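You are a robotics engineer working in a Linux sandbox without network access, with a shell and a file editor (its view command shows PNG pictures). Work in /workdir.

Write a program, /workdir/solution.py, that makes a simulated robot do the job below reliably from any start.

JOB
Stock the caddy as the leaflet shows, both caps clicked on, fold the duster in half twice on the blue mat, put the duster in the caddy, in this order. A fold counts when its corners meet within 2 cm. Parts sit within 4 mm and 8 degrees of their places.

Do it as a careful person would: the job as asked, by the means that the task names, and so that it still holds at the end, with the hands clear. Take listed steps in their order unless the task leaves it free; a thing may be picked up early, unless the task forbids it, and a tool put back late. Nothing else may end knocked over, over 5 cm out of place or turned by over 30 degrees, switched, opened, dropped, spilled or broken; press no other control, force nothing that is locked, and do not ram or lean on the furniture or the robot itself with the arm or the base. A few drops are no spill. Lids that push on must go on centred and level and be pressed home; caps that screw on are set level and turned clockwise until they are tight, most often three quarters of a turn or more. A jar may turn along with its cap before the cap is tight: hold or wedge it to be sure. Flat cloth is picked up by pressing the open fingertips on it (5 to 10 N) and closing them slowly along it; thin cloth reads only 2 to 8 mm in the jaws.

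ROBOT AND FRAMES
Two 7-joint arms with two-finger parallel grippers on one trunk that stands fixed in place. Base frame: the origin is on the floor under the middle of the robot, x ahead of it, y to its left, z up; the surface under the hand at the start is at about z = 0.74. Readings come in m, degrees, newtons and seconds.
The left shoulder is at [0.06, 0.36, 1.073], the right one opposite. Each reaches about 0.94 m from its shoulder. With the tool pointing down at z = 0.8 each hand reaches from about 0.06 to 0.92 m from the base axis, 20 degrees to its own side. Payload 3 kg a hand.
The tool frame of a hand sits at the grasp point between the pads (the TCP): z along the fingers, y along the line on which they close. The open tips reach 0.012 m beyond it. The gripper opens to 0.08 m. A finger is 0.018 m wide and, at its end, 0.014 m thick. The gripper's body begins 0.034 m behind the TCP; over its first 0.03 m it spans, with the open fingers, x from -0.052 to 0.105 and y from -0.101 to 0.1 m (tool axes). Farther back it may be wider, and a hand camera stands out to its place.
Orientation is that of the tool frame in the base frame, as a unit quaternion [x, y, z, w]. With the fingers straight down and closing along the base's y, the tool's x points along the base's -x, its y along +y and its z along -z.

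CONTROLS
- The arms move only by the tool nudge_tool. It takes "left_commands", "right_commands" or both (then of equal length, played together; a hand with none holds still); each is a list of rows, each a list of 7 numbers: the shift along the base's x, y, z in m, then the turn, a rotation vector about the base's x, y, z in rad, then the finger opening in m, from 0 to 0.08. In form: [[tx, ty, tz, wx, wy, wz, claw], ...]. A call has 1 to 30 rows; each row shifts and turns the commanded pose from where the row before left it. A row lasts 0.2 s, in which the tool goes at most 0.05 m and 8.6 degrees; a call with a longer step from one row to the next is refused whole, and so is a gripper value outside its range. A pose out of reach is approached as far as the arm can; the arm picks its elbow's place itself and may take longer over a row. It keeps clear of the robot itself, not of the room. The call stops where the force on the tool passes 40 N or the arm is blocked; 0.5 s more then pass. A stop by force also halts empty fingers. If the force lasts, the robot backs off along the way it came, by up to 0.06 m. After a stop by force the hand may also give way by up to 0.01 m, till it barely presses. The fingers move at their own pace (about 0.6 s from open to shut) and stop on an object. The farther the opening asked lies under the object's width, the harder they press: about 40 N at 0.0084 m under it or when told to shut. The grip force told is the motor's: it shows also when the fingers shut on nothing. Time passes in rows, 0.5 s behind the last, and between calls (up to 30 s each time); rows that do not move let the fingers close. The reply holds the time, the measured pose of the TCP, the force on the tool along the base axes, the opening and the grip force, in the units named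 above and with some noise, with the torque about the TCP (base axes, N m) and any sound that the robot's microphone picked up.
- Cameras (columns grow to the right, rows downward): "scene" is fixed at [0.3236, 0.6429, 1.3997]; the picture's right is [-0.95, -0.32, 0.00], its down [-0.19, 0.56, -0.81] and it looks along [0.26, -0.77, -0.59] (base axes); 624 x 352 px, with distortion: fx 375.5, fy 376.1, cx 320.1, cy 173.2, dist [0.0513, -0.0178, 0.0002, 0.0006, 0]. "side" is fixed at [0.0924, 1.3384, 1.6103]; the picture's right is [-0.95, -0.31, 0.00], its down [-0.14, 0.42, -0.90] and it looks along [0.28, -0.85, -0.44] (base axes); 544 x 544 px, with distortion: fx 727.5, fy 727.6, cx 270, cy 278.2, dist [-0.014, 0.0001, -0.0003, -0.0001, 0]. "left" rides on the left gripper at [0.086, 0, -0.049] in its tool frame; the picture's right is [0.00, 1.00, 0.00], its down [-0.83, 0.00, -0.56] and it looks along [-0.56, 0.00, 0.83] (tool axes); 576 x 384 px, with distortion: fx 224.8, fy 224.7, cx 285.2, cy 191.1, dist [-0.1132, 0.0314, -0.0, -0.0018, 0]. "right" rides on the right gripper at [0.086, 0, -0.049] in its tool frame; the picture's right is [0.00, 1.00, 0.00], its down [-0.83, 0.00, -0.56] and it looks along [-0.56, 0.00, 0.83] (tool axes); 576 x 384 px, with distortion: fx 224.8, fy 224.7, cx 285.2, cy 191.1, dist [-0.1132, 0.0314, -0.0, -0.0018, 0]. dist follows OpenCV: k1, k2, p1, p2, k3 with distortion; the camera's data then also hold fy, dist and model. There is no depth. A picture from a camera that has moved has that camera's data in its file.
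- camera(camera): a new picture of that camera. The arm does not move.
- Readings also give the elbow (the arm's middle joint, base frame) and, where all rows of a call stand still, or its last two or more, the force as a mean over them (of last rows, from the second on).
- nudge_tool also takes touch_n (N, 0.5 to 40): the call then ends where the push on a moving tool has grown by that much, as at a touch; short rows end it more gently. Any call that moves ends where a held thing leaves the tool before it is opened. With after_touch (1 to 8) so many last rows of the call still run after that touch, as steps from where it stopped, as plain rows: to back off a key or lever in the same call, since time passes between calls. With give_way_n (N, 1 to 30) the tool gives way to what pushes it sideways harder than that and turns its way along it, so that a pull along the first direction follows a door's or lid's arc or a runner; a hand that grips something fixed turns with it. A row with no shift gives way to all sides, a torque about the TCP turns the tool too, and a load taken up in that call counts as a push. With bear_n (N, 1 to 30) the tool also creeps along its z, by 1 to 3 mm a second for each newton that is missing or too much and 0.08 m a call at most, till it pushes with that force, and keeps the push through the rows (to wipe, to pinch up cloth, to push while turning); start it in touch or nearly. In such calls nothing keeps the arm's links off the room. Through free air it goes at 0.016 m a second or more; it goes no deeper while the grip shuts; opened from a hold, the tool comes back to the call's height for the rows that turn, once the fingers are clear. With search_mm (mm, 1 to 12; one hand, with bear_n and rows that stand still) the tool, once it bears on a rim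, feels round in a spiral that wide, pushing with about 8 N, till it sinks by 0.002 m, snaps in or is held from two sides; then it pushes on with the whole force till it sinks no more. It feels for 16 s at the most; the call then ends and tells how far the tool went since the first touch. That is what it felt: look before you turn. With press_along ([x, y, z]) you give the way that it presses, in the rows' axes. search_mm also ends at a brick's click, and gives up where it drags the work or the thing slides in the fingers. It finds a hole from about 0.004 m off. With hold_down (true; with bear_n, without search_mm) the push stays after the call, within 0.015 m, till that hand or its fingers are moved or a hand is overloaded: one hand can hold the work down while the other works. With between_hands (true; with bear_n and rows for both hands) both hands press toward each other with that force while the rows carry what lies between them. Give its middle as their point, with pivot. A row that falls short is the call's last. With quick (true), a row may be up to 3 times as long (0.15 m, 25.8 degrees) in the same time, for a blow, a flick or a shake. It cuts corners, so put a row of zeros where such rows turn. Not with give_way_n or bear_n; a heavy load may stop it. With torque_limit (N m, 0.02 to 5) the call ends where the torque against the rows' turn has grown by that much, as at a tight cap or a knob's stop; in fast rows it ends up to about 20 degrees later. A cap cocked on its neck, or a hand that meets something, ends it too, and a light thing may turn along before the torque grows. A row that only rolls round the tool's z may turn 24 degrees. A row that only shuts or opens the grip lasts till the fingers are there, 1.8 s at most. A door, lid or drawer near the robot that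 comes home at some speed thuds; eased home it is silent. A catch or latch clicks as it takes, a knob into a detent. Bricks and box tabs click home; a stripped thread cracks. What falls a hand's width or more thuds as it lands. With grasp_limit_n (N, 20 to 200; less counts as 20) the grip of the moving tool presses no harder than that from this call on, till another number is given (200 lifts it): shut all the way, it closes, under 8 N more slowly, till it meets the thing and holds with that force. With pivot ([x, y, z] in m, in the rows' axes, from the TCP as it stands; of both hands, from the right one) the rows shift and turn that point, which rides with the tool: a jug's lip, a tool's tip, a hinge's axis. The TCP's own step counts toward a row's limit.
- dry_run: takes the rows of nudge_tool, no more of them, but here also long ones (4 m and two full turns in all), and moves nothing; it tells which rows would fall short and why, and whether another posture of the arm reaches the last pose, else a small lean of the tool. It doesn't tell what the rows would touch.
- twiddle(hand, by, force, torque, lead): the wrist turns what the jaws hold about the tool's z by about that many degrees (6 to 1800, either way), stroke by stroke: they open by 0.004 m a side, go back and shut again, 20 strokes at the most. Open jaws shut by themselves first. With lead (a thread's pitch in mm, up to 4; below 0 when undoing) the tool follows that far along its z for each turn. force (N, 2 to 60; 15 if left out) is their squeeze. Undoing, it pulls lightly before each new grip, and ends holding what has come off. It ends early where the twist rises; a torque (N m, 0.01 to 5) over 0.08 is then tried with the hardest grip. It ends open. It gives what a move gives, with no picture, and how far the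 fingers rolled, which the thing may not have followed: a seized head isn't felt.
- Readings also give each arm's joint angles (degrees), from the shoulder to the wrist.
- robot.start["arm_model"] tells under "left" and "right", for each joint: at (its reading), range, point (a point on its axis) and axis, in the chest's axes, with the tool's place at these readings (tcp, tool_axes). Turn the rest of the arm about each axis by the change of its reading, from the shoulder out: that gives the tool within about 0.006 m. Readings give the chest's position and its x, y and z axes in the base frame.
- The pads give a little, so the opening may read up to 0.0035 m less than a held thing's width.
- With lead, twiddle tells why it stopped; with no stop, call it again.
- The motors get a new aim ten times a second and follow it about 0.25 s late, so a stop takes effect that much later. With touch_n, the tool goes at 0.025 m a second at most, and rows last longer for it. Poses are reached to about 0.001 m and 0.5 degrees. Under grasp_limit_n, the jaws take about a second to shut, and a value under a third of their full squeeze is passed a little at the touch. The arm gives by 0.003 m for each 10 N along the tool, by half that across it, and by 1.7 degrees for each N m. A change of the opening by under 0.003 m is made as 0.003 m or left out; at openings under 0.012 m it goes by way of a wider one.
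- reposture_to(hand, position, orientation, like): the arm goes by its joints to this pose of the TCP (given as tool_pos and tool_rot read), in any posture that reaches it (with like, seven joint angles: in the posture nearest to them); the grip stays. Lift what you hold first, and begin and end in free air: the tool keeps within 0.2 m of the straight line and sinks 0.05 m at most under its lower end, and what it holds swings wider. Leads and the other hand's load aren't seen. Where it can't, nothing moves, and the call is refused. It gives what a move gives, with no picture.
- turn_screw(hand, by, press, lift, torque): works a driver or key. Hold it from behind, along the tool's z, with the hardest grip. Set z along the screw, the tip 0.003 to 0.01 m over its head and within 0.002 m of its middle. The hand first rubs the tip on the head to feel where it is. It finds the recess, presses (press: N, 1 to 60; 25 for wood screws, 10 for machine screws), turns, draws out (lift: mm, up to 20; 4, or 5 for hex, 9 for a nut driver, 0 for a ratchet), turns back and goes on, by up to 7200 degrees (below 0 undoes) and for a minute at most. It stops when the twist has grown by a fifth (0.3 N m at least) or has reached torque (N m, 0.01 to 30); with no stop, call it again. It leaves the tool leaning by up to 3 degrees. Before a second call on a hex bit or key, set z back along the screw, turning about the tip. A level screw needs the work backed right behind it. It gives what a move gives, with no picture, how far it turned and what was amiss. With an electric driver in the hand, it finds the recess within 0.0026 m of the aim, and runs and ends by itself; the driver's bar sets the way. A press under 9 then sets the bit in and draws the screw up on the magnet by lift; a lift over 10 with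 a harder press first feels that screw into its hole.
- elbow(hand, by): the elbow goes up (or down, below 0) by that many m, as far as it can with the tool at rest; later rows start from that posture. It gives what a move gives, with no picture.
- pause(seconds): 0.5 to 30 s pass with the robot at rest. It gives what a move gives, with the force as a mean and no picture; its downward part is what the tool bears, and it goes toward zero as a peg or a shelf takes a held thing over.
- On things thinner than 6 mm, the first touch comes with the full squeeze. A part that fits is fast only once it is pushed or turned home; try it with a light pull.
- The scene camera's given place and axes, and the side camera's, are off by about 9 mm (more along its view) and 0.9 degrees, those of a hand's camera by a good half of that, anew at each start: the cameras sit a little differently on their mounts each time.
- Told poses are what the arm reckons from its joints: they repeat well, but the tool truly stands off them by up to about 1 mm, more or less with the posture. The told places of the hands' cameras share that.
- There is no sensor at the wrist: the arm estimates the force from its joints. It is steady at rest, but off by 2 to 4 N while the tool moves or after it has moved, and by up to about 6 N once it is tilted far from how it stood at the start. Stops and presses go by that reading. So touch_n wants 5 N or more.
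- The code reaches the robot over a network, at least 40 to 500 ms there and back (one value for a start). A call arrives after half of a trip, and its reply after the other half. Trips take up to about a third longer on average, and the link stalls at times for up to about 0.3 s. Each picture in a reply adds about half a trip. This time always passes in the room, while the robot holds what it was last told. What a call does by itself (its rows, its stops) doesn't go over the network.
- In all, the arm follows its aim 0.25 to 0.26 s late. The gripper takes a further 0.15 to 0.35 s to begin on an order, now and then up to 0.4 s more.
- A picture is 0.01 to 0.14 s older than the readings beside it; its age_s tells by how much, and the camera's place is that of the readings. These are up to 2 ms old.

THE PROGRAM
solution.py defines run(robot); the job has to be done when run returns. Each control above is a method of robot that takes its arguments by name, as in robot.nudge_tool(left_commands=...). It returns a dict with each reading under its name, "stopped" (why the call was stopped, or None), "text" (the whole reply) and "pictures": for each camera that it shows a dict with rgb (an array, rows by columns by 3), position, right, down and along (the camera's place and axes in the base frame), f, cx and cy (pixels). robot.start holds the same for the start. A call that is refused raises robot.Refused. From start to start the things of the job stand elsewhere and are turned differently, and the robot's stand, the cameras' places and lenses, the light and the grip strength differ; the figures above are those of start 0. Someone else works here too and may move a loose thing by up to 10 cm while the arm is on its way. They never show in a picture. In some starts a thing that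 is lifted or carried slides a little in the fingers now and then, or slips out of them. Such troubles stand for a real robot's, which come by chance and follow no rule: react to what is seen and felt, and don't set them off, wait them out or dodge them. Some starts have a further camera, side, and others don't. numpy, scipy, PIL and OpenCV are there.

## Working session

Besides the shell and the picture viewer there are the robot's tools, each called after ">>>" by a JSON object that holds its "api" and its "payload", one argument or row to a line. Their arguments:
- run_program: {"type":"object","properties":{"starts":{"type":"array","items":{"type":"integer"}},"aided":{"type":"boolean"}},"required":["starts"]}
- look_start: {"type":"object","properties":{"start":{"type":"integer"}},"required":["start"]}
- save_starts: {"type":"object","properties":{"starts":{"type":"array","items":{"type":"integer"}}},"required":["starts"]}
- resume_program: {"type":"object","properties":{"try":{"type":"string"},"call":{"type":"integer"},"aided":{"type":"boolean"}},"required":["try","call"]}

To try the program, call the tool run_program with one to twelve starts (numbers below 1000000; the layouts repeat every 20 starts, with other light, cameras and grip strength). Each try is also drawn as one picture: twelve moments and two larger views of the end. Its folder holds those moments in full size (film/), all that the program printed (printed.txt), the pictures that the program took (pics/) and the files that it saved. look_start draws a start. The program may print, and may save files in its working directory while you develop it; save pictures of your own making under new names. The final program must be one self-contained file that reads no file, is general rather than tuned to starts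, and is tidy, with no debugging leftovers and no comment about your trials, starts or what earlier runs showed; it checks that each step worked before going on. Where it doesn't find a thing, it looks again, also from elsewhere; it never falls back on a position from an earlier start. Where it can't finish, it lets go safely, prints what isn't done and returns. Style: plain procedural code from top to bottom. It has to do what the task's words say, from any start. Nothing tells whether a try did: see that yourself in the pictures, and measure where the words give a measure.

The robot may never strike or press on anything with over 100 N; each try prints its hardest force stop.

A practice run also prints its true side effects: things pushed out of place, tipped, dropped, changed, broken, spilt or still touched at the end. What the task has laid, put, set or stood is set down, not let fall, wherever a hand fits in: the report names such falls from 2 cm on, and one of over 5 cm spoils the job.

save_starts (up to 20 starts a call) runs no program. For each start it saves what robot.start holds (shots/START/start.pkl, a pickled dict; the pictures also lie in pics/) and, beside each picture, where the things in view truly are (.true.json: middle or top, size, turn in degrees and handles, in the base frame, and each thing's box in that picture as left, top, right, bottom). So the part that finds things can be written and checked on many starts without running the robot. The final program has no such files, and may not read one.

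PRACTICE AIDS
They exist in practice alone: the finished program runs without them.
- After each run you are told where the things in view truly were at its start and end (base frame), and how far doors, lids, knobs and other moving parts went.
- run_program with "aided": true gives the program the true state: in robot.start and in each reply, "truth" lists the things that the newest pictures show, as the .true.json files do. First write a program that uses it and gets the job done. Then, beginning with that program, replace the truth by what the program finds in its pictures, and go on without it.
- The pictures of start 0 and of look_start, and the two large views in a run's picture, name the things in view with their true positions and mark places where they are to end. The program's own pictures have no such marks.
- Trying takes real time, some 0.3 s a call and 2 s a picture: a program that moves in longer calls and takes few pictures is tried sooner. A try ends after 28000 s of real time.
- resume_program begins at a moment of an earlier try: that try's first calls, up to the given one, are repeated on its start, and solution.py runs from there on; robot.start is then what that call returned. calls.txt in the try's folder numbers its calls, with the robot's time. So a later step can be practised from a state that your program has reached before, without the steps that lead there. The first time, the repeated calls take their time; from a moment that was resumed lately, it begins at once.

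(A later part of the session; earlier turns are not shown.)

>>> {"api": "run_program", "payload": {
  "starts": [22,27,1,12,16,17,4,10,18,5,6,8],
  "aided": true
}}

```text
start 22: the program ran to its end; ended at 3363 s after 1312 calls; force stops 0; side effects: none; picture: runs/065_start22/film.png
truly, at the start (base frame, m): screen spray middle [0.645, -0.112, 0.788], turned -2.0 degrees; swab tube middle [0.859, -0.442, 0.775], turned -165.0 degrees; dusting brush middle [0.79, -0.149, 0.777], turned -145.0 degrees; key cleaner middle [0.836, -0.268, 0.78], turned -106.0 degrees; spray cap middle [0.564, -0.124, 0.753], turned -67.0 degrees; tube cap middle [0.682, -0.165, 0.748], turned -146.0 degrees; duster middle [0.65, 0.013, 0.765], its own corners [[0.609, 0.004, 0.741], [0.631, -0.064, 0.741], [0.585, -0.053, 0.741], [0.716, 0.047, 0.741]], 18% lying open; blue mat top [0.847, -0.157, 0.74], turned -90.0 degrees; caddy top [0.631, -0.347, 0.744], turned -130.0 degrees; postal box lid flap middle [0.702, 0.3, 0.741], turned to 0.0 degrees (shut 90.0, open 0.0); caddy middle [0.655, -0.368, 0.752], turned -130.0 degrees; postal box right lid wing middle [0.59, 0.394, 0.741], turned to 0.0 degrees (shut 90.0, open 0.0); keyboard middle [0.39, -0.708, 1.044], turned -180.0 degrees; postal box lid middle [0.702, 0.397, 0.741], turned to 0.0 degrees (shut 90.0, open 0.0); postal box left lid wing middle [0.814, 0.394, 0.741], turned to 0.0 degrees (shut 90.0, open 0.0); postal box right back ear middle [0.58, 0.5, 0.741], turned to 0.0 degrees (shut 90.0, open 0.0)
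truly, at the end (base frame, m): screen spray middle [0.768, -0.377, 0.792], turned -9.0 degrees; swab tube middle [0.737, -0.416, 0.779], turned -126.0 degrees; dusting brush middle [0.706, -0.45, 0.781], turned -155.0 degrees; key cleaner middle [0.679, -0.482, 0.784], turned 123.0 degrees; spray cap middle [0.768, -0.377, 0.831], turned -61.0 degrees; tube cap middle [0.737, -0.416, 0.815], turned -146.0 degrees; duster middle [0.632, -0.341, 0.749], its own corners [[0.606, -0.261, 0.75], [0.632, -0.243, 0.745], [0.632, -0.241, 0.75], [0.621, -0.255, 0.75]], 28% lying open; blue mat top [0.847, -0.157, 0.74], turned -90.0 degrees; caddy top [0.631, -0.347, 0.744], turned -130.0 degrees; caddy middle [0.655, -0.368, 0.752], turned -130.0 degrees; postal box right lid wing middle [0.59, 0.394, 0.741], turned to 0.0 degrees (shut 90.0, open 0.0); postal box right back ear middle [0.58, 0.5, 0.741], turned to 0.0 degrees (shut 90.0, open 0.0); postal box right side middle [0.58, 0.607, 0.741], turned to 0.0 degrees (shut 90.0, open 0.0); postal box lid middle [0.702, 0.397, 0.741], turned to 0.0 degrees (shut 90.0, open 0.0); postal box back wall middle [0.702, 0.499, 0.741], turned to -0.0 degrees (shut 90.0, open 0.0); postal box lid flap middle [0.702, 0.3, 0.741], turned to 0.0 degrees (shut 90.0, open 0.0)
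truly, parts that move: postal box lid flap turns from 90 (shut) to 0 (open) degrees: 0 at the start, 0 to 0 on the way, 0 at the end; postal box right lid wing turns from 90 (shut) to 0 (open) degrees: 0 at the start, 0 to 0 on the way, 0 at the end; postal box lid turns from 90 (shut) to 0 (open) degrees: 0 at the start, 0 to 0 on the way, 0 at the end; postal box left lid wing turns from 90 (shut) to 0 (open) degrees: 0 at the start, 0 to 0 on the way, 0 at the end; postal box right back ear turns from 90 (shut) to 0 (open) degrees: 0 at the start, 0 to 0 on the way, 0 at the end; tool box lid turns from 0 (shut) to 105 (open) degrees: -0 at the start, -0 to -0 on the way, -0 at the end; postal box right side turns from 90 (shut) to 0 (open) degrees: 0 at the start, 0 to 0 on the way, 0 at the end; postal box back wall turns from 90 (shut) to 0 (open) degrees: -0 at the start, -0 to -0 on the way, -0 at the end

start 27: the program ran to its end; ended at 914 s after 355 calls; force stops 0; side effects: none; picture: runs/065_start27/film.png
truly, at the start (base frame, m): screen spray middle [0.763, -0.359, 0.788], turned -55.0 degrees; swab tube middle [0.66, -0.232, 0.775], turned 79.0 degrees; dusting brush middle [0.809, -0.509, 0.777], turned 51.0 degrees; key cleaner middle [0.811, -0.426, 0.78], turned -109.0 degrees; spray cap middle [0.602, -0.262, 0.753], turned -36.0 degrees; tube cap middle [0.724, -0.271, 0.748], turned -45.0 degrees; duster middle [0.55, -0.064, 0.759], its own corners [[0.517, -0.094, 0.741], [0.597, -0.125, 0.741], [0.531, -0.134, 0.785], [0.576, 0.036, 0.741]], 18% lying open; blue mat top [0.747, -0.258, 0.74], turned -90.0 degrees; caddy top [0.542, -0.486, 0.744], turned -90.0 degrees; caddy middle [0.574, -0.486, 0.752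], turned -90.0 degrees; postal box lid flap middle [0.602, 0.2, 0.741], turned to 0.0 degrees (shut 90.0, open 0.0); keyboard middle [0.29, -0.808, 1.044], turned -180.0 degrees; postal box lid middle [0.602, 0.297, 0.741], turned to 0.0 degrees (shut 90.0, open 0.0); postal box right lid wing middle [0.49, 0.294, 0.741], turned to 0.0 degrees (shut 90.0, open 0.0)
truly, at the end (base frame, m): screen spray middle [0.667, -0.419, 0.792], turned -61.0 degrees; swab tube middle [0.667, -0.47, 0.779], turned 72.0 degrees; dusting brush middle [0.667, -0.515, 0.781], turned 71.0 degrees; key cleaner middle [0.666, -0.558, 0.784], turned 147.0 degrees; spray cap middle [0.667, -0.419, 0.831], turned -43.0 degrees; tube cap middle [0.667, -0.47, 0.815], turned -41.0 degrees; duster middle [0.554, -0.081, 0.744], its own corners [[0.487, 0.058, 0.742], [0.49, 0.058, 0.741], [0.497, -0.221, 0.741], [0.495, -0.213, 0.75]], 48% lying open; blue mat top [0.747, -0.258, 0.74], turned -90.0 degrees; caddy top [0.542, -0.485, 0.744], turned -90.0 degrees; caddy middle [0.574, -0.485, 0.752], turned -90.0 degrees; postal box right back ear middle [0.48, 0.4, 0.741], turned to 0.0 degrees (shut 90.0, open 0.0); postal box right lid wing middle [0.49, 0.294, 0.741], turned to 0.0 degrees (shut 90.0, open 0.0); postal box right side middle [0.48, 0.507, 0.741], turned to 0.0 degrees (shut 90.0, open 0.0); postal box back wall middle [0.602, 0.399, 0.741], turned to -0.0 degrees (shut 90.0, open 0.0); postal box lid middle [0.602, 0.297, 0.741], turned to 0.0 degrees (shut 90.0, open 0.0); postal box middle [0.602, 0.507, 0.741], turned -180.0 degrees
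truly, parts that move: postal box lid flap turns from 90 (shut) to 0 (open) degrees: 0 at the start, 0 to 0 on the way, 0 at the end; postal box lid turns from 90 (shut) to 0 (open) degrees: 0 at the start, 0 to 0 on the way, 0 at the end; postal box right lid wing turns from 90 (shut) to 0 (open) degrees: 0 at the start, 0 to 0 on the way, 0 at the end; postal box right back ear turns from 90 (shut) to 0 (open) degrees: 0 at the start, 0 to 0 on the way, 0 at the end; postal box right side turns from 90 (shut) to 0 (open) degrees: 0 at the start, 0 to 0 on the way, 0 at the end; postal box back wall turns from 90 (shut) to 0 (open) degrees: -0 at the start, -0 to -0 on the way, -0 at the end; postal box right front ear turns from 90 (shut) to 0 (open) degrees: -0 at the start, -0 to -0 on the way, -0 at the end; postal box left lid wing turns from 90 (shut) to 0 (open) degrees: 0 at the start, 0 to 0 on the way, 0 at the end

start 1: the program ran to its end; ended at 1990 s after 786 calls; force stops 2, the hardest at 40 N; side effects: none; picture: runs/065_start1/film.png
truly, at the start (base frame, m): screen spray middle [0.753, -0.2, 0.788], turned -52.0 degrees; swab tube middle [0.622, -0.233, 0.775], turned 135.0 degrees; dusting brush middle [0.793, -0.371, 0.777], turned 138.0 degrees; key cleaner middle [0.768, -0.295, 0.78], turned -116.0 degrees; spray cap middle [0.69, -0.203, 0.753], turned 39.0 degrees; tube cap middle [0.583, -0.135, 0.748], turned 86.0 degrees; duster middle [0.605, 0.035, 0.766], its own corners [[0.566, 0.007, 0.741], [0.628, -0.037, 0.741], [0.588, -0.048, 0.756], [0.628, 0.112, 0.741]], 17% lying open; blue mat top [0.747, -0.157, 0.74], turned -90.0 degrees; caddy top [0.542, -0.386, 0.744], turned -90.0 degrees; caddy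 middle [0.574, -0.386, 0.752], turned -90.0 degrees; keyboard middle [0.29, -0.708, 1.044], turned -180.0 degrees; caddy leaflet middle [0.924, -0.058, 0.873], turned -98.0 degrees; tool box lid middle [0.27, -0.747, 0.732], turned to -0.0 degrees (shut 0.0, open 105.0); postal box lid flap middle [0.602, 0.3, 0.741], turned to 0.0 degrees (shut 90.0, open 0.0)
truly, at the end (base frame, m): screen spray middle [0.667, -0.32, 0.792], turned -54.0 degrees; swab tube middle [0.668, -0.37, 0.779], turned 134.0 degrees; dusting brush middle [0.666, -0.415, 0.781], turned 157.0 degrees; key cleaner middle [0.666, -0.457, 0.784], turned -108.0 degrees; spray cap middle [0.667, -0.32, 0.831], turned 36.0 degrees; tube cap middle [0.668, -0.37, 0.815], turned 100.0 degrees; duster middle [0.542, -0.392, 0.75], its own corners [[0.481, -0.313, 0.753], [0.478, -0.332, 0.761], [0.489, -0.319, 0.748], [0.485, -0.332, 0.746]], 25% lying open; blue mat top [0.747, -0.157, 0.74], turned -90.0 degrees; caddy top [0.542, -0.385, 0.744], turned -90.0 degrees; caddy middle [0.574, -0.385, 0.752], turned -90.0 degrees; postal box right lid wing middle [0.49, 0.394, 0.741], turned to 0.0 degrees (shut 90.0, open 0.0); postal box right back ear middle [0.48, 0.5, 0.741], turned to 0.0 degrees (shut 90.0, open 0.0); postal box lid middle [0.602, 0.397, 0.741], turned to 0.0 degrees (shut 90.0, open 0.0); postal box back wall middle [0.602, 0.499, 0.741], turned to -0.0 degrees (shut 90.0, open 0.0); postal box right side middle [0.48, 0.607, 0.741], turned to 0.0 degrees (shut 90.0, open 0.0); postal box lid flap middle [0.602, 0.3, 0.741], turned to 0.0 degrees (shut 90.0, open 0.0)
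truly, parts that move: tool box lid turns from 0 (shut) to 105 (open) degrees: -0 at the start, -0 to -0 on the way, -0 at the end; postal box lid flap turns from 90 (shut) to 0 (open) degrees: 0 at the start, 0 to 0 on the way, 0 at the end; postal box right lid wing turns from 90 (shut) to 0 (open) degrees: 0 at the start, 0 to 0 on the way, 0 at the end; postal box right back ear turns from 90 (shut) to 0 (open) degrees: 0 at the start, 0 to 0 on the way, 0 at the end; postal box lid turns from 90 (shut) to 0 (open) degrees: 0 at the start, 0 to 0 on the way, 0 at the end; postal box back wall turns from 90 (shut) to 0 (open) degrees: -0 at the start, -0 to -0 on the way, -0 at the end; postal box right side turns from 90 (shut) to 0 (open) degrees: 0 at the start, 0 to 0 on the way, 0 at the end; postal box left lid wing turns from 90 (shut) to 0 (open) degrees: 0 at the start, 0 to 0 on the way, 0 at the end

start 12: the program ran to its end; ended at 325 s after 149 calls; force stops 0; side effects: ck cloth is still touched; picture: runs/065_start12/film.png
truly, at the start (base frame, m): screen spray middle [0.782, -0.19, 0.788], turned 114.0 degrees; swab tube middle [0.744, -0.261, 0.775], turned 0.0 degrees; dusting brush middle [0.618, -0.209, 0.777], turned -145.0 degrees; key cleaner middle [0.692, -0.209, 0.78], turned -97.0 degrees; spray cap middle [0.57, -0.254, 0.753], turned 174.0 degrees; tube cap middle [0.556, -0.19, 0.748], turned 156.0 degrees; duster middle [0.58, -0.037, 0.766], its own corners [[0.546, -0.063, 0.741], [0.614, -0.098, 0.741], [0.587, -0.127, 0.741], [0.601, 0.038, 0.741]], 16% lying open; blue mat top [0.747, -0.157, 0.74], turned -90.0 degrees; caddy top [0.542, -0.386, 0.744], turned -90.0 degrees; caddy middle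 [0.574, -0.386, 0.752], turned -90.0 degrees; postal box lid flap middle [0.602, 0.3, 0.741], turned to 0.0 degrees (shut 90.0, open 0.0); keyboard middle [0.29, -0.708, 1.044], turned -180.0 degrees; postal box left lid wing middle [0.714, 0.394, 0.741], turned to 0.0 degrees (shut 90.0, open 0.0); postal box lid middle [0.602, 0.397, 0.741], turned to 0.0 degrees (shut 90.0, open 0.0); postal box right lid wing middle [0.49, 0.394, 0.741], turned to 0.0 degrees (shut 90.0, open 0.0)
truly, at the end (base frame, m): screen spray middle [0.667, -0.32, 0.792], turned 113.0 degrees; swab tube middle [0.667, -0.37, 0.779], turned 58.0 degrees; dusting brush middle [0.666, -0.416, 0.781], turned -22.0 degrees; key cleaner middle [0.666, -0.458, 0.784], turned -38.0 degrees; spray cap middle [0.667, -0.32, 0.831], turned -177.0 degrees; tube cap middle [0.667, -0.37, 0.815], turned 172.0 degrees; duster middle [0.442, 0.406, 0.903], its own corners [[0.417, 0.483, 0.823], [0.49, 0.389, 0.746], [0.398, 0.419, 0.843], [0.47, 0.41, 0.993]], 15% lying open; blue mat top [0.747, -0.157, 0.74], turned -90.0 degrees; caddy top [0.542, -0.385, 0.744], turned -90.0 degrees; postal box right lid wing middle [0.49, 0.394, 0.741], turned to 0.0 degrees (shut 90.0, open 0.0); postal box right back ear middle [0.48, 0.5, 0.741], turned to 0.0 degrees (shut 90.0, open 0.0); postal box lid middle [0.602, 0.397, 0.741], turned to 0.0 degrees (shut 90.0, open 0.0); postal box back wall middle [0.602, 0.499, 0.741], turned to -0.0 degrees (shut 90.0, open 0.0); postal box right side middle [0.48, 0.607, 0.741], turned to 0.0 degrees (shut 90.0, open 0.0); postal box lid flap middle [0.602, 0.3, 0.741], turned to 0.0 degrees (shut 90.0, open 0.0); postal box middle [0.602, 0.607, 0.741], turned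 -180.0 degrees
truly, parts that move: postal box lid flap turns from 90 (shut) to 0 (open) degrees: 0 at the start, 0 to 0 on the way, 0 at the end; postal box left lid wing turns from 90 (shut) to 0 (open) degrees: 0 at the start, 0 to 0 on the way, 0 at the end; postal box lid turns from 90 (shut) to 0 (open) degrees: 0 at the start, 0 to 0 on the way, 0 at the end; postal box right lid wing turns from 90 (shut) to 0 (open) degrees: 0 at the start, 0 to 0 on the way, 0 at the end; postal box right back ear turns from 90 (shut) to 0 (open) degrees: 0 at the start, 0 to 0 on the way, 0 at the end; postal box back wall turns from 90 (shut) to 0 (open) degrees: -0 at the start, -0 to -0 on the way, -0 at the end; postal box right side turns from 90 (shut) to 0 (open) degrees: 0 at the start, 0 to 0 on the way, 0 at the end

start 16: the program ran to its end; ended at 962 s after 400 calls; force stops 0; side effects: none; picture: runs/065_start16/film.png
truly, at the start (base frame, m): screen spray middle [0.513, -0.295, 0.788], turned -2.0 degrees; swab tube middle [0.77, -0.458, 0.775], turned 111.0 degrees; dusting brush middle [0.805, -0.362, 0.777], turned 169.0 degrees; key cleaner middle [0.81, -0.315, 0.78], turned -90.0 degrees; spray cap middle [0.63, -0.261, 0.753], turned -147.0 degrees; tube cap middle [0.67, -0.211, 0.748], turned 10.0 degrees; duster middle [0.572, -0.108, 0.765], its own corners [[0.529, -0.119, 0.741], [0.587, -0.197, 0.741], [0.541, -0.183, 0.743], [0.59, -0.017, 0.742]], 17% lying open; blue mat top [0.747, -0.207, 0.74], turned -90.0 degrees; caddy top [0.542, -0.436, 0.744], turned -90.0 degrees; caddy middle [0.574, -0.436, 0.752], turned -90.0 degrees; keyboard middle [0.29, -0.758, 1.044], turned -180.0 degrees; postal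 box lid flap middle [0.602, 0.25, 0.741], turned to 0.0 degrees (shut 90.0, open 0.0); tool box lid middle [0.27, -0.797, 0.732], turned to -0.0 degrees (shut 0.0, open 105.0); postal box right lid wing middle [0.49, 0.344, 0.741], turned to 0.0 degrees (shut 90.0, open 0.0)
truly, at the end (base frame, m): screen spray middle [0.667, -0.369, 0.792], turned -12.0 degrees; swab tube middle [0.667, -0.42, 0.779], turned 114.0 degrees; dusting brush middle [0.667, -0.466, 0.781], turned -156.0 degrees; key cleaner middle [0.667, -0.506, 0.784], turned -55.0 degrees; spray cap middle [0.667, -0.369, 0.831], turned -150.0 degrees; tube cap middle [0.667, -0.42, 0.815], turned -7.0 degrees; duster middle [0.54, -0.438, 0.751], its own corners [[0.474, -0.384, 0.746], [0.469, -0.374, 0.756], [0.467, -0.384, 0.75], [0.479, -0.372, 0.745]], 24% lying open; blue mat top [0.747, -0.207, 0.74], turned -90.0 degrees; caddy top [0.542, -0.435, 0.744], turned -90.0 degrees; caddy middle [0.574, -0.435, 0.752], turned -90.0 degrees; postal box right lid wing middle [0.49, 0.344, 0.741], turned to 0.0 degrees (shut 90.0, open 0.0); postal box right back ear middle [0.48, 0.45, 0.741], turned to 0.0 degrees (shut 90.0, open 0.0); postal box lid middle [0.602, 0.347, 0.741], turned to 0.0 degrees (shut 90.0, open 0.0); postal box back wall middle [0.602, 0.449, 0.741], turned to -0.0 degrees (shut 90.0, open 0.0); postal box right side middle [0.48, 0.557, 0.741], turned to 0.0 degrees (shut 90.0, open 0.0); postal box lid flap middle [0.602, 0.25, 0.741], turned to 0.0 degrees (shut 90.0, open 0.0)
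truly, parts that move: postal box lid flap turns from 90 (shut) to 0 (open) degrees: 0 at the start, 0 to 0 on the way, 0 at the end; tool box lid turns from 0 (shut) to 105 (open) degrees: -0 at the start, -0 to -0 on the way, -0 at the end; postal box right lid wing turns from 90 (shut) to 0 (open) degrees: 0 at the start, 0 to 0 on the way, 0 at the end; postal box right back ear turns from 90 (shut) to 0 (open) degrees: 0 at the start, 0 to 0 on the way, 0 at the end; postal box lid turns from 90 (shut) to 0 (open) degrees: 0 at the start, 0 to 0 on the way, 0 at the end; postal box back wall turns from 90 (shut) to 0 (open) degrees: -0 at the start, -0 to -0 on the way, -0 at the end; postal box right side turns from 90 (shut) to 0 (open) degrees: 0 at the start, 0 to 0 on the way, 0 at the end; postal box left lid wing turns from 90 (shut) to 0 (open) degrees: 0 at the start, 0 to 0 on the way, 0 at the end

start 17: the program ran to its end; ended at 1680 s after 687 calls; force stops 3, the hardest at 40 N; side effects: none; picture: runs/065_start17/film.png
truly, at the start (base frame, m): screen spray middle [0.651, -0.17, 0.788], turned -22.0 degrees; swab tube middle [0.757, -0.409, 0.775], turned -101.0 degrees; dusting brush middle [0.788, -0.278, 0.777], turned -20.0 degrees; key cleaner middle [0.656, -0.252, 0.78], turned -58.0 degrees; spray cap middle [0.569, -0.129, 0.753], turned -162.0 degrees; tube cap middle [0.547, -0.082, 0.748], turned 89.0 degrees; duster middle [0.557, 0.035, 0.767], its own corners [[0.522, 0.03, 0.741], [0.553, -0.055, 0.741], [0.498, -0.026, 0.741], [0.591, 0.067, 0.747]], 17% lying open; blue mat top [0.747, -0.158, 0.74], turned -90.0 degrees; caddy top [0.542, -0.386, 0.744], turned -90.0 degrees; caddy middle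 [0.574, -0.386, 0.752], turned -90.0 degrees; postal box lid flap middle [0.602, 0.3, 0.741], turned to 0.0 degrees (shut 90.0, open 0.0); keyboard middle [0.29, -0.708, 1.044], turned 180.0 degrees; postal box right lid wing middle [0.49, 0.394, 0.741], turned to 0.0 degrees (shut 90.0, open 0.0); postal box lid middle [0.602, 0.397, 0.741], turned to 0.0 degrees (shut 90.0, open 0.0)
truly, at the end (base frame, m): screen spray middle [0.666, -0.319, 0.792], turned -21.0 degrees; swab tube middle [0.667, -0.37, 0.779], turned -97.0 degrees; dusting brush middle [0.666, -0.416, 0.781], turned 5.0 degrees; key cleaner middle [0.666, -0.457, 0.784], turned -48.0 degrees; spray cap middle [0.666, -0.319, 0.831], turned -161.0 degrees; tube cap middle [0.667, -0.37, 0.815], turned 83.0 degrees; duster middle [0.543, -0.393, 0.749], its own corners [[0.48, -0.327, 0.758], [0.481, -0.329, 0.746], [0.479, -0.328, 0.749], [0.484, -0.316, 0.748]], 26% lying open; blue mat top [0.747, -0.158, 0.74], turned -90.0 degrees; caddy top [0.542, -0.386, 0.744], turned -90.0 degrees; caddy middle [0.574, -0.386, 0.752], turned -90.0 degrees; postal box right lid wing middle [0.49, 0.394, 0.741], turned to 0.0 degrees (shut 90.0, open 0.0); postal box right back ear middle [0.48, 0.5, 0.741], turned to 0.0 degrees (shut 90.0, open 0.0); postal box lid middle [0.602, 0.397, 0.741], turned to 0.0 degrees (shut 90.0, open 0.0); postal box back wall middle [0.602, 0.499, 0.741], turned to -0.0 degrees (shut 90.0, open 0.0); postal box lid flap middle [0.602, 0.3, 0.741], turned to 0.0 degrees (shut 90.0, open 0.0); caddy leaflet middle [0.961, -0.247, 0.873], turned -88.0 degrees
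truly, parts that move: postal box lid flap turns from 90 (shut) to 0 (open) degrees: 0 at the start, 0 to 0 on the way, 0 at the end; postal box right lid wing turns from 90 (shut) to 0 (open) degrees: 0 at the start, 0 to 0 on the way, 0 at the end; postal box lid turns from 90 (shut) to 0 (open) degrees: 0 at the start, 0 to 0 on the way, 0 at the end; postal box right back ear turns from 90 (shut) to 0 (open) degrees: 0 at the start, 0 to 0 on the way, 0 at the end; postal box back wall turns from 90 (shut) to 0 (open) degrees: -0 at the start, -0 to -0 on the way, -0 at the end; postal box left lid wing turns from 90 (shut) to 0 (open) degrees: 0 at the start, 0 to 0 on the way, 0 at the end; postal box right side turns from 90 (shut) to 0 (open) degrees: 0 at the start, 0 to 0 on the way, 0 at the end; postal box left back ear turns from 90 (shut) to 0 (open) degrees: 0 at the start, 0 to 0 on the way, 0 at the end

start 4: the program ran to its end; ended at 2238 s after 836 calls; force stops 8, the hardest at 40 N; side effects: none; picture: runs/065_start4/film.png
truly, at the start (base frame, m): screen spray middle [0.437, -0.24, 0.788], turned 23.0 degrees; swab tube middle [0.598, -0.274, 0.775], turned 95.0 degrees; dusting brush middle [0.524, -0.213, 0.777], turned 43.0 degrees; key cleaner middle [0.531, -0.341, 0.78], turned -100.0 degrees; spray cap middle [0.22, -0.231, 0.753], turned -96.0 degrees; tube cap middle [0.243, -0.134, 0.748], turned 131.0 degrees; duster middle [0.455, 0.002, 0.76], its own corners [[0.42, -0.008, 0.741], [0.476, -0.066, 0.741], [0.437, -0.082, 0.772], [0.509, 0.114, 0.742]], 24% lying open; blue mat top [0.547, -0.157, 0.74], turned -90.0 degrees; caddy top [0.342, -0.386, 0.744], turned -90.0 degrees; caddy middle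 [0.374, -0.386, 0.752], turned -90.0 degrees; caddy leaflet middle [0.755, -0.204, 0.873], turned -96.0 degrees
truly, at the end (base frame, m): screen spray middle [0.465, -0.32, 0.792], turned 46.0 degrees; swab tube middle [0.465, -0.37, 0.779], turned 131.0 degrees; dusting brush middle [0.465, -0.416, 0.781], turned -170.0 degrees; key cleaner middle [0.464, -0.459, 0.784], turned -55.0 degrees; spray cap middle [0.465, -0.32, 0.831], turned -100.0 degrees; tube cap middle [0.465, -0.37, 0.815], turned -11.0 degrees; duster middle [0.335, -0.387, 0.75], its own corners [[0.26, -0.342, 0.747], [0.261, -0.324, 0.745], [0.252, -0.354, 0.763], [0.277, -0.337, 0.762]], 27% lying open; blue mat top [0.547, -0.157, 0.74], turned -90.0 degrees; caddy top [0.341, -0.385, 0.744], turned -90.0 degrees; caddy middle [0.373, -0.386, 0.752], turned -90.0 degrees; postal box lid middle [0.402, 0.397, 0.741], turned to 0.0 degrees (shut 90.0, open 0.0); postal box left lid wing middle [0.514, 0.394, 0.741], turned to 0.0 degrees (shut 90.0, open 0.0); postal box back wall middle [0.402, 0.499, 0.741], turned to -0.0 degrees (shut 90.0, open 0.0); postal box left back ear middle [0.524, 0.5, 0.741], turned to 0.0 degrees (shut 90.0, open 0.0); postal box lid flap middle [0.402, 0.3, 0.741], turned to 0.0 degrees (shut 90.0, open 0.0); postal box right lid wing middle [0.29, 0.394, 0.741], turned to 0.0 degrees (shut 90.0, open 0.0)
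truly, parts that move: postal box lid flap turns from 90 (shut) to 0 (open) degrees: 0 at the start, 0 to 0 on the way, 0 at the end; postal box lid turns from 90 (shut) to 0 (open) degrees: 0 at the start, 0 to 0 on the way, 0 at the end; postal box left lid wing turns from 90 (shut) to 0 (open) degrees: 0 at the start, 0 to 0 on the way, 0 at the end; postal box right lid wing turns from 90 (shut) to 0 (open) degrees: 0 at the start, 0 to 0 on the way, 0 at the end; postal box back wall turns from 90 (shut) to 0 (open) degrees: -0 at the start, -0 to -0 on the way, -0 at the end; postal box left back ear turns from 90 (shut) to 0 (open) degrees: 0 at the start, 0 to 0 on the way, 0 at the end; postal box right back ear turns from 90 (shut) to 0 (open) degrees: 0 at the start, 0 to 0 on the way, 0 at the end

start 10: the program ran to its end; ended at 1166 s after 477 calls; force stops 0; side effects: none; picture: runs/065_start10/film.png
truly, at the start (base frame, m): screen spray middle [0.81, -0.245, 0.788], turned 131.0 degrees; swab tube middle [0.861, -0.35, 0.775], turned -166.0 degrees; dusting brush middle [0.53, -0.099, 0.777], turned -66.0 degrees; key cleaner middle [0.77, -0.356, 0.78], turned -123.0 degrees; spray cap middle [0.778, -0.185, 0.753], turned -50.0 degrees; tube cap middle [0.596, -0.171, 0.748], turned 161.0 degrees; duster middle [0.604, -0.04, 0.76], its own corners [[0.568, -0.051, 0.741], [0.624, -0.114, 0.741], [0.566, -0.116, 0.792], [0.665, 0.08, 0.742]], 25% lying open; blue mat top [0.797, -0.158, 0.74], turned -90.0 degrees; caddy top [0.632, -0.313, 0.744], turned 173.0 degrees; postal box lid flap middle [0.652, 0.3, 0.741], turned to 0.0 degrees (shut 90.0, open 0.0); caddy middle [0.628, -0.345, 0.752], turned 173.0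 degrees; keyboard middle [0.34, -0.708, 1.044], turned 180.0 degrees; postal box lid middle [0.652, 0.397, 0.741], turned to 0.0 degrees (shut 90.0, open 0.0); postal box left lid wing middle [0.764, 0.394, 0.741], turned to 0.0 degrees (shut 90.0, open 0.0); caddy leaflet middle [0.965, -0.081, 0.873], turned -90.0 degrees; postal box right lid wing middle [0.54, 0.394, 0.741], turned to 0.0 degrees (shut 90.0, open 0.0)
truly, at the end (base frame, m): screen spray middle [0.682, -0.444, 0.792], turned 118.0 degrees; swab tube middle [0.634, -0.439, 0.779], turned 156.0 degrees; dusting brush middle [0.588, -0.433, 0.781], turned -51.0 degrees; key cleaner middle [0.546, -0.427, 0.784], turned -123.0 degrees; spray cap middle [0.682, -0.444, 0.831], turned -49.0 degrees; tube cap middle [0.634, -0.439, 0.815], turned 30.0 degrees; duster middle [0.634, -0.307, 0.749], its own corners [[0.697, -0.245, 0.757], [0.713, -0.256, 0.758], [0.703, -0.246, 0.75], [0.702, -0.249, 0.745]], 26% lying open; blue mat top [0.797, -0.158, 0.74], turned -90.0 degrees; caddy top [0.633, -0.313, 0.744], turned 173.0 degrees; caddy middle [0.629, -0.345, 0.752], turned 173.0 degrees; postal box right lid wing middle [0.54, 0.394, 0.741], turned to 0.0 degrees (shut 90.0, open 0.0); postal box right back ear middle [0.53, 0.5, 0.741], turned to 0.0 degrees (shut 90.0, open 0.0); postal box right side middle [0.53, 0.607, 0.741], turned to 0.0 degrees (shut 90.0, open 0.0); postal box lid middle [0.652, 0.397, 0.741], turned to 0.0 degrees (shut 90.0, open 0.0); postal box back wall middle [0.652, 0.499, 0.741], turned to -0.0 degrees (shut 90.0, open 0.0); postal box lid flap middle [0.652, 0.3, 0.741], turned to 0.0 degrees (shut 90.0, open 0.0)
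truly, parts that move: postal box lid flap turns from 90 (shut) to 0 (open) degrees: 0 at the start, 0 to 0 on the way, 0 at the end; postal box lid turns from 90 (shut) to 0 (open) degrees: 0 at the start, 0 to 0 on the way, 0 at the end; postal box left lid wing turns from 90 (shut) to 0 (open) degrees: 0 at the start, 0 to 0 on the way, 0 at the end; postal box right lid wing turns from 90 (shut) to 0 (open) degrees: 0 at the start, 0 to 0 on the way, 0 at the end; postal box right back ear turns from 90 (shut) to 0 (open) degrees: 0 at the start, 0 to 0 on the way, 0 at the end; tool box lid turns from 0 (shut) to 105 (open) degrees: -0 at the start, -0 to -0 on the way, -0 at the end; postal box right side turns from 90 (shut) to 0 (open) degrees: 0 at the start, 0 to 0 on the way, 0 at the end; postal box back wall turns from 90 (shut) to 0 (open) degrees: -0 at the start, -0 to -0 on the way, -0 at the end

start 18: the program ran to its end; ended at 1099 s after 440 calls; force stops 0; side effects: none; picture: runs/065_start18/film.png
truly, at the start (base frame, m): screen spray middle [0.743, -0.264, 0.788], turned -170.0 degrees; swab tube middle [0.763, -0.448, 0.775], turned -108.0 degrees; dusting brush middle [0.591, -0.168, 0.777], turned -122.0 degrees; key cleaner middle [0.696, -0.283, 0.78], turned -97.0 degrees; spray cap middle [0.721, -0.21, 0.753], turned 160.0 degrees; tube cap middle [0.647, -0.293, 0.748], turned 89.0 degrees; duster middle [0.587, -0.079, 0.761], its own corners [[0.547, -0.099, 0.741], [0.617, -0.145, 0.741], [0.564, -0.131, 0.805], [0.614, 0.044, 0.742]], 21% lying open; blue mat top [0.697, -0.207, 0.74], turned -90.0 degrees; caddy top [0.506, -0.36, 0.744], turned 178.0 degrees; caddy middle [0.505, -0.392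, 0.752], turned 178.0 degrees; postal box lid flap middle [0.552, 0.25, 0.741], turned to 0.0 degrees (shut 90.0, open 0.0); keyboard middle [0.24, -0.758, 1.044], turned -180.0 degrees
truly, at the end (base frame, m): screen spray middle [0.568, -0.486, 0.792], turned -169.0 degrees; swab tube middle [0.518, -0.485, 0.779], turned -109.0 degrees; dusting brush middle [0.471, -0.483, 0.781], turned -62.0 degrees; key cleaner middle [0.43, -0.481, 0.784], turned -63.0 degrees; spray cap middle [0.568, -0.486, 0.831], turned 164.0 degrees; tube cap middle [0.518, -0.485, 0.815], turned 45.0 degrees; duster middle [0.501, -0.358, 0.749], its own corners [[0.569, -0.295, 0.754], [0.58, -0.298, 0.755], [0.569, -0.299, 0.747], [0.568, -0.3, 0.745]], 26% lying open; blue mat top [0.697, -0.207, 0.74], turned -90.0 degrees; caddy top [0.506, -0.36, 0.744], turned 178.0 degrees; caddy middle [0.505, -0.392, 0.752], turned 178.0 degrees; postal box right lid wing middle [0.44, 0.344, 0.741], turned to 0.0 degrees (shut 90.0, open 0.0); postal box right back ear middle [0.43, 0.45, 0.741], turned to 0.0 degrees (shut 90.0, open 0.0); postal box lid middle [0.552, 0.347, 0.741], turned to 0.0 degrees (shut 90.0, open 0.0); postal box back wall middle [0.552, 0.449, 0.741], turned to -0.0 degrees (shut 90.0, open 0.0); postal box lid flap middle [0.552, 0.25, 0.741], turned to 0.0 degrees (shut 90.0, open 0.0); postal box right side middle [0.43, 0.557, 0.741], turned to 0.0 degrees (shut 90.0, open 0.0)
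truly, parts that move: postal box lid flap turns from 90 (shut) to 0 (open) degrees: 0 at the start, 0 to 0 on the way, 0 at the end; postal box right lid wing turns from 90 (shut) to 0 (open) degrees: 0 at the start, 0 to 0 on the way, 0 at the end; postal box right back ear turns from 90 (shut) to 0 (open) degrees: 0 at the start, 0 to 0 on the way, 0 at the end; postal box lid turns from 90 (shut) to 0 (open) degrees: 0 at the start, 0 to 0 on the way, 0 at the end; postal box back wall turns from 90 (shut) to 0 (open) degrees: -0 at the start, -0 to -0 on the way, -0 at the end; postal box right side turns from 90 (shut) to 0 (open) degrees: 0 at the start, 0 to 0 on the way, 0 at the end; tool box lid turns from 0 (shut) to 105 (open) degrees: -0 at the start, -0 to -0 on the way, -0 at the end; postal box left lid wing turns from 90 (shut) to 0 (open) degrees: 0 at the start, 0 to 0 on the way, 0 at the end

start 5: the program ran to its end; ended at 2271 s after 911 calls; force stops 0; side effects: none; picture: runs/065_start5/film.png
truly, at the start (base frame, m): screen spray middle [0.819, -0.482, 0.788], turned -98.0 degrees; swab tube middle [0.695, -0.198, 0.775], turned 139.0 degrees; dusting brush middle [0.663, -0.335, 0.777], turned 90.0 degrees; key cleaner middle [0.749, -0.282, 0.78], turned -85.0 degrees; spray cap middle [0.652, -0.29, 0.753], turned -135.0 degrees; tube cap middle [0.475, -0.269, 0.748], turned -12.0 degrees; duster middle [0.547, -0.052, 0.767], its own corners [[0.5, -0.048, 0.742], [0.496, -0.127, 0.741], [0.484, -0.119, 0.741], [0.578, 0.054, 0.741]], 18% lying open; blue mat top [0.747, -0.207, 0.74], turned -90.0 degrees; caddy top [0.561, -0.468, 0.744], turned -89.0 degrees; caddy middle [0.593, -0.468, 0.752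], turned -89.0 degrees; caddy leaflet middle [0.876, -0.169, 0.873], turned -90.0 degrees; keyboard middle [0.29, -0.758, 1.044], turned -180.0 degrees; postal box lid flap middle [0.602, 0.25, 0.741], turned to 0.0 degrees (shut 90.0, open 0.0); postal box left lid wing middle [0.714, 0.344, 0.741], turned to 0.0 degrees (shut 90.0, open 0.0); postal box lid middle [0.602, 0.347, 0.741], turned to 0.0 degrees (shut 90.0, open 0.0)
truly, at the end (base frame, m): screen spray middle [0.685, -0.401, 0.792], turned -101.0 degrees; swab tube middle [0.686, -0.452, 0.779], turned 139.0 degrees; dusting brush middle [0.686, -0.497, 0.781], turned -22.0 degrees; key cleaner middle [0.687, -0.539, 0.784], turned -1.0 degrees; spray cap middle [0.685, -0.401, 0.831], turned -139.0 degrees; tube cap middle [0.686, -0.452, 0.815], turned -2.0 degrees; duster middle [0.551, -0.018, 0.743], its own corners [[0.662, 0.13, 0.741], [0.677, -0.126, 0.741], [0.475, -0.158, 0.76], [0.481, 0.097, 0.755]], 83% lying open; blue mat top [0.747, -0.207, 0.74], turned -90.0 degrees; caddy top [0.561, -0.468, 0.744], turned -89.0 degrees; caddy leaflet middle [0.876, -0.169, 0.873], turned -90.0 degrees; postal box right lid wing middle [0.49, 0.344, 0.741], turned to 0.0 degrees (shut 90.0, open 0.0); postal box right back ear middle [0.48, 0.45, 0.741], turned to 0.0 degrees (shut 90.0, open 0.0); postal box lid middle [0.602, 0.347, 0.741], turned to 0.0 degrees (shut 90.0, open 0.0); postal box back wall middle [0.602, 0.449, 0.741], turned to -0.0 degrees (shut 90.0, open 0.0); postal box right side middle [0.48, 0.557, 0.741], turned to 0.0 degrees (shut 90.0, open 0.0); postal box lid flap middle [0.602, 0.25, 0.741], turned to 0.0 degrees (shut 90.0, open 0.0)
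truly, parts that move: postal box lid flap turns from 90 (shut) to 0 (open) degrees: 0 at the start, 0 to 0 on the way, 0 at the end; postal box left lid wing turns from 90 (shut) to 0 (open) degrees: 0 at the start, 0 to 0 on the way, 0 at the end; postal box lid turns from 90 (shut) to 0 (open) degrees: 0 at the start, 0 to 0 on the way, 0 at the end; postal box back wall turns from 90 (shut) to 0 (open) degrees: -0 at the start, -0 to -0 on the way, -0 at the end; postal box right lid wing turns from 90 (shut) to 0 (open) degrees: 0 at the start, 0 to 0 on the way, 0 at the end; postal box right back ear turns from 90 (shut) to 0 (open) degrees: 0 at the start, 0 to 0 on the way, 0 at the end; postal box right side turns from 90 (shut) to 0 (open) degrees: 0 at the start, 0 to 0 on the way, 0 at the end; postal box left back ear turns from 90 (shut) to 0 (open) degrees: 0 at the start, 0 to 0 on the way, 0 at the end

start 6: the program ran to its end; ended at 1329 s after 521 calls; force stops 0; side effects: none; picture: runs/065_start6/film.png
truly, at the start (base frame, m): screen spray middle [0.63, -0.144, 0.788], turned 158.0 degrees; swab tube middle [0.754, -0.235, 0.775], turned -166.0 degrees; dusting brush middle [0.777, -0.17, 0.777], turned -19.0 degrees; key cleaner middle [0.8, -0.255, 0.78], turned -94.0 degrees; spray cap middle [0.517, -0.117, 0.753], turned -142.0 degrees; tube cap middle [0.531, -0.169, 0.748], turned -62.0 degrees; duster middle [0.715, -0.009, 0.764], its own corners [[0.678, -0.031, 0.741], [0.734, -0.084, 0.741], [0.723, -0.106, 0.768], [0.758, 0.078, 0.741]], 20% lying open; blue mat top [0.797, -0.157, 0.74], turned -90.0 degrees; caddy top [0.592, -0.386, 0.744], turned -90.0 degrees; postal box lid flap middle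 [0.652, 0.3, 0.741], turned to 0.0 degrees (shut 90.0, open 0.0); postal box right lid wing middle [0.54, 0.394, 0.741], turned to 0.0 degrees (shut 90.0, open 0.0); keyboard middle [0.34, -0.708, 1.044], turned -180.0 degrees; postal box lid middle [0.652, 0.397, 0.741], turned to 0.0 degrees (shut 90.0, open 0.0); caddy middle [0.624, -0.386, 0.752], turned -90.0 degrees; postal box left lid wing middle [0.764, 0.394, 0.741], turned to 0.0 degrees (shut 90.0, open 0.0); postal box right back ear middle [0.53, 0.5, 0.741], turned to 0.0 degrees (shut 90.0, open 0.0)
truly, at the end (base frame, m): screen spray middle [0.717, -0.319, 0.792], turned 155.0 degrees; swab tube middle [0.717, -0.37, 0.779], turned -109.0 degrees; dusting brush middle [0.716, -0.416, 0.781], turned -9.0 degrees; key cleaner middle [0.717, -0.458, 0.784], turned -171.0 degrees; spray cap middle [0.717, -0.319, 0.831], turned -146.0 degrees; tube cap middle [0.717, -0.37, 0.815], turned -60.0 degrees; duster middle [0.591, -0.373, 0.749], its own corners [[0.528, -0.312, 0.758], [0.54, -0.301, 0.757], [0.531, -0.307, 0.747], [0.529, -0.307, 0.745]], 26% lying open; blue mat top [0.797, -0.157, 0.74], turned -90.0 degrees; caddy top [0.592, -0.385, 0.744], turned -90.0 degrees; caddy middle [0.624, -0.385, 0.752], turned -90.0 degrees; postal box right lid wing middle [0.54, 0.394, 0.741], turned to 0.0 degrees (shut 90.0, open 0.0); postal box right back ear middle [0.53, 0.5, 0.741], turned to 0.0 degrees (shut 90.0, open 0.0); postal box right side middle [0.53, 0.607, 0.741], turned to 0.0 degrees (shut 90.0, open 0.0); postal box lid middle [0.652, 0.397, 0.741], turned to 0.0 degrees (shut 90.0, open 0.0); postal box back wall middle [0.652, 0.499, 0.741], turned to -0.0 degrees (shut 90.0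, open 0.0); caddy leaflet middle [0.968, -0.17, 0.873], turned -98.0 degrees
truly, parts that move: postal box lid flap turns from 90 (shut) to 0 (open) degrees: 0 at the start, 0 to 0 on the way, 0 at the end; postal box right lid wing turns from 90 (shut) to 0 (open) degrees: 0 at the start, 0 to 0 on the way, 0 at the end; postal box lid turns from 90 (shut) to 0 (open) degrees: 0 at the start, 0 to 0 on the way, 0 at the end; postal box left lid wing turns from 90 (shut) to 0 (open) degrees: 0 at the start, 0 to 0 on the way, 0 at the end; postal box right back ear turns from 90 (shut) to 0 (open) degrees: 0 at the start, 0 to 0 on the way, 0 at the end; postal box right side turns from 90 (shut) to 0 (open) degrees: 0 at the start, 0 to 0 on the way, 0 at the end; postal box back wall turns from 90 (shut) to 0 (open) degrees: -0 at the start, -0 to -0 on the way, -0 at the end; postal box left back ear turns from 90 (shut) to 0 (open) degrees: 0 at the start, 0 to 0 on the way, 0 at the end

start 8: the program ran to its end; ended at 1468 s after 581 calls; force stops 0; side effects: none; picture: runs/065_start8/film.png
truly, at the start (base frame, m): screen spray middle [0.484, -0.179, 0.788], turned 106.0 degrees; swab tube middle [0.786, -0.459, 0.775], turned -138.0 degrees; dusting brush middle [0.734, -0.191, 0.777], turned 115.0 degrees; key cleaner middle [0.781, -0.253, 0.78], turned -81.0 degrees; spray cap middle [0.507, -0.259, 0.753], turned -116.0 degrees; tube cap middle [0.581, -0.21, 0.748], turned -85.0 degrees; duster middle [0.533, -0.033, 0.758], its own corners [[0.505, -0.061, 0.741], [0.575, -0.081, 0.741], [0.521, -0.103, 0.778], [0.525, 0.072, 0.743]], 19% lying open; blue mat top [0.747, -0.208, 0.74], turned -90.0 degrees;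 caddy top [0.542, -0.436, 0.744], turned -90.0 degrees; caddy middle [0.574, -0.436, 0.752], turned -90.0 degrees; keyboard middle [0.29, -0.758, 1.044], turned 180.0 degrees; postal box lid flap middle [0.602, 0.25, 0.741], turned to 0.0 degrees (shut 90.0, open 0.0); postal box lid middle [0.602, 0.347, 0.741], turned to 0.0 degrees (shut 90.0, open 0.0); tool box lid middle [0.27, -0.797, 0.732], turned to -0.0 degrees (shut 0.0, open 105.0)
truly, at the end (base frame, m): screen spray middle [0.667, -0.369, 0.792], turned 96.0 degrees; swab tube middle [0.667, -0.42, 0.779], turned -136.0 degrees; dusting brush middle [0.666, -0.466, 0.781], turned -149.0 degrees; key cleaner middle [0.666, -0.508, 0.784], turned -171.0 degrees; spray cap middle [0.667, -0.369, 0.831], turned -116.0 degrees; tube cap middle [0.667, -0.42, 0.815], turned -78.0 degrees; duster middle [0.557, -0.032, 0.743], its own corners [[0.491, -0.163, 0.744], [0.509, 0.107, 0.749], [0.483, 0.102, 0.745], [0.509, -0.158, 0.745]], 50% lying open; blue mat top [0.747, -0.208, 0.74], turned -90.0 degrees; caddy top [0.542, -0.436, 0.744], turned -90.0 degrees; caddy middle [0.574, -0.436, 0.752], turned -90.0 degrees; postal box right lid wing middle [0.49, 0.344, 0.741], turned to 0.0 degrees (shut 90.0, open 0.0); postal box right back ear middle [0.48, 0.45, 0.741], turned to 0.0 degrees (shut 90.0, open 0.0); postal box lid middle [0.602, 0.347, 0.741], turned to 0.0 degrees (shut 90.0, open 0.0); postal box back wall middle [0.602, 0.449, 0.741], turned to -0.0 degrees (shut 90.0, open 0.0); postal box right side middle [0.48, 0.557, 0.741], turned to 0.0 degrees (shut 90.0, open 0.0); postal box lid flap middle [0.602, 0.25, 0.741], turned to 0.0 degrees (shut 90.0, open 0.0)
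truly, parts that move: postal box lid flap turns from 90 (shut) to 0 (open) degrees: 0 at the start, 0 to 0 on the way, 0 at the end; postal box lid turns from 90 (shut) to 0 (open) degrees: 0 at the start, 0 to 0 on the way, 0 at the end; tool box lid turns from 0 (shut) to 105 (open) degrees: -0 at the start, -0 to -0 on the way, -0 at the end; postal box right lid wing turns from 90 (shut) to 0 (open) degrees: 0 at the start, 0 to 0 on the way, 0 at the end; postal box right back ear turns from 90 (shut) to 0 (open) degrees: 0 at the start, 0 to 0 on the way, 0 at the end; postal box back wall turns from 90 (shut) to 0 (open) degrees: -0 at the start, -0 to -0 on the way, -0 at the end; postal box right side turns from 90 (shut) to 0 (open) degrees: 0 at the start, 0 to 0 on the way, 0 at the end; postal box left lid wing turns from 90 (shut) to 0 (open) degrees: 0 at the start, 0 to 0 on the way, 0 at the end
```

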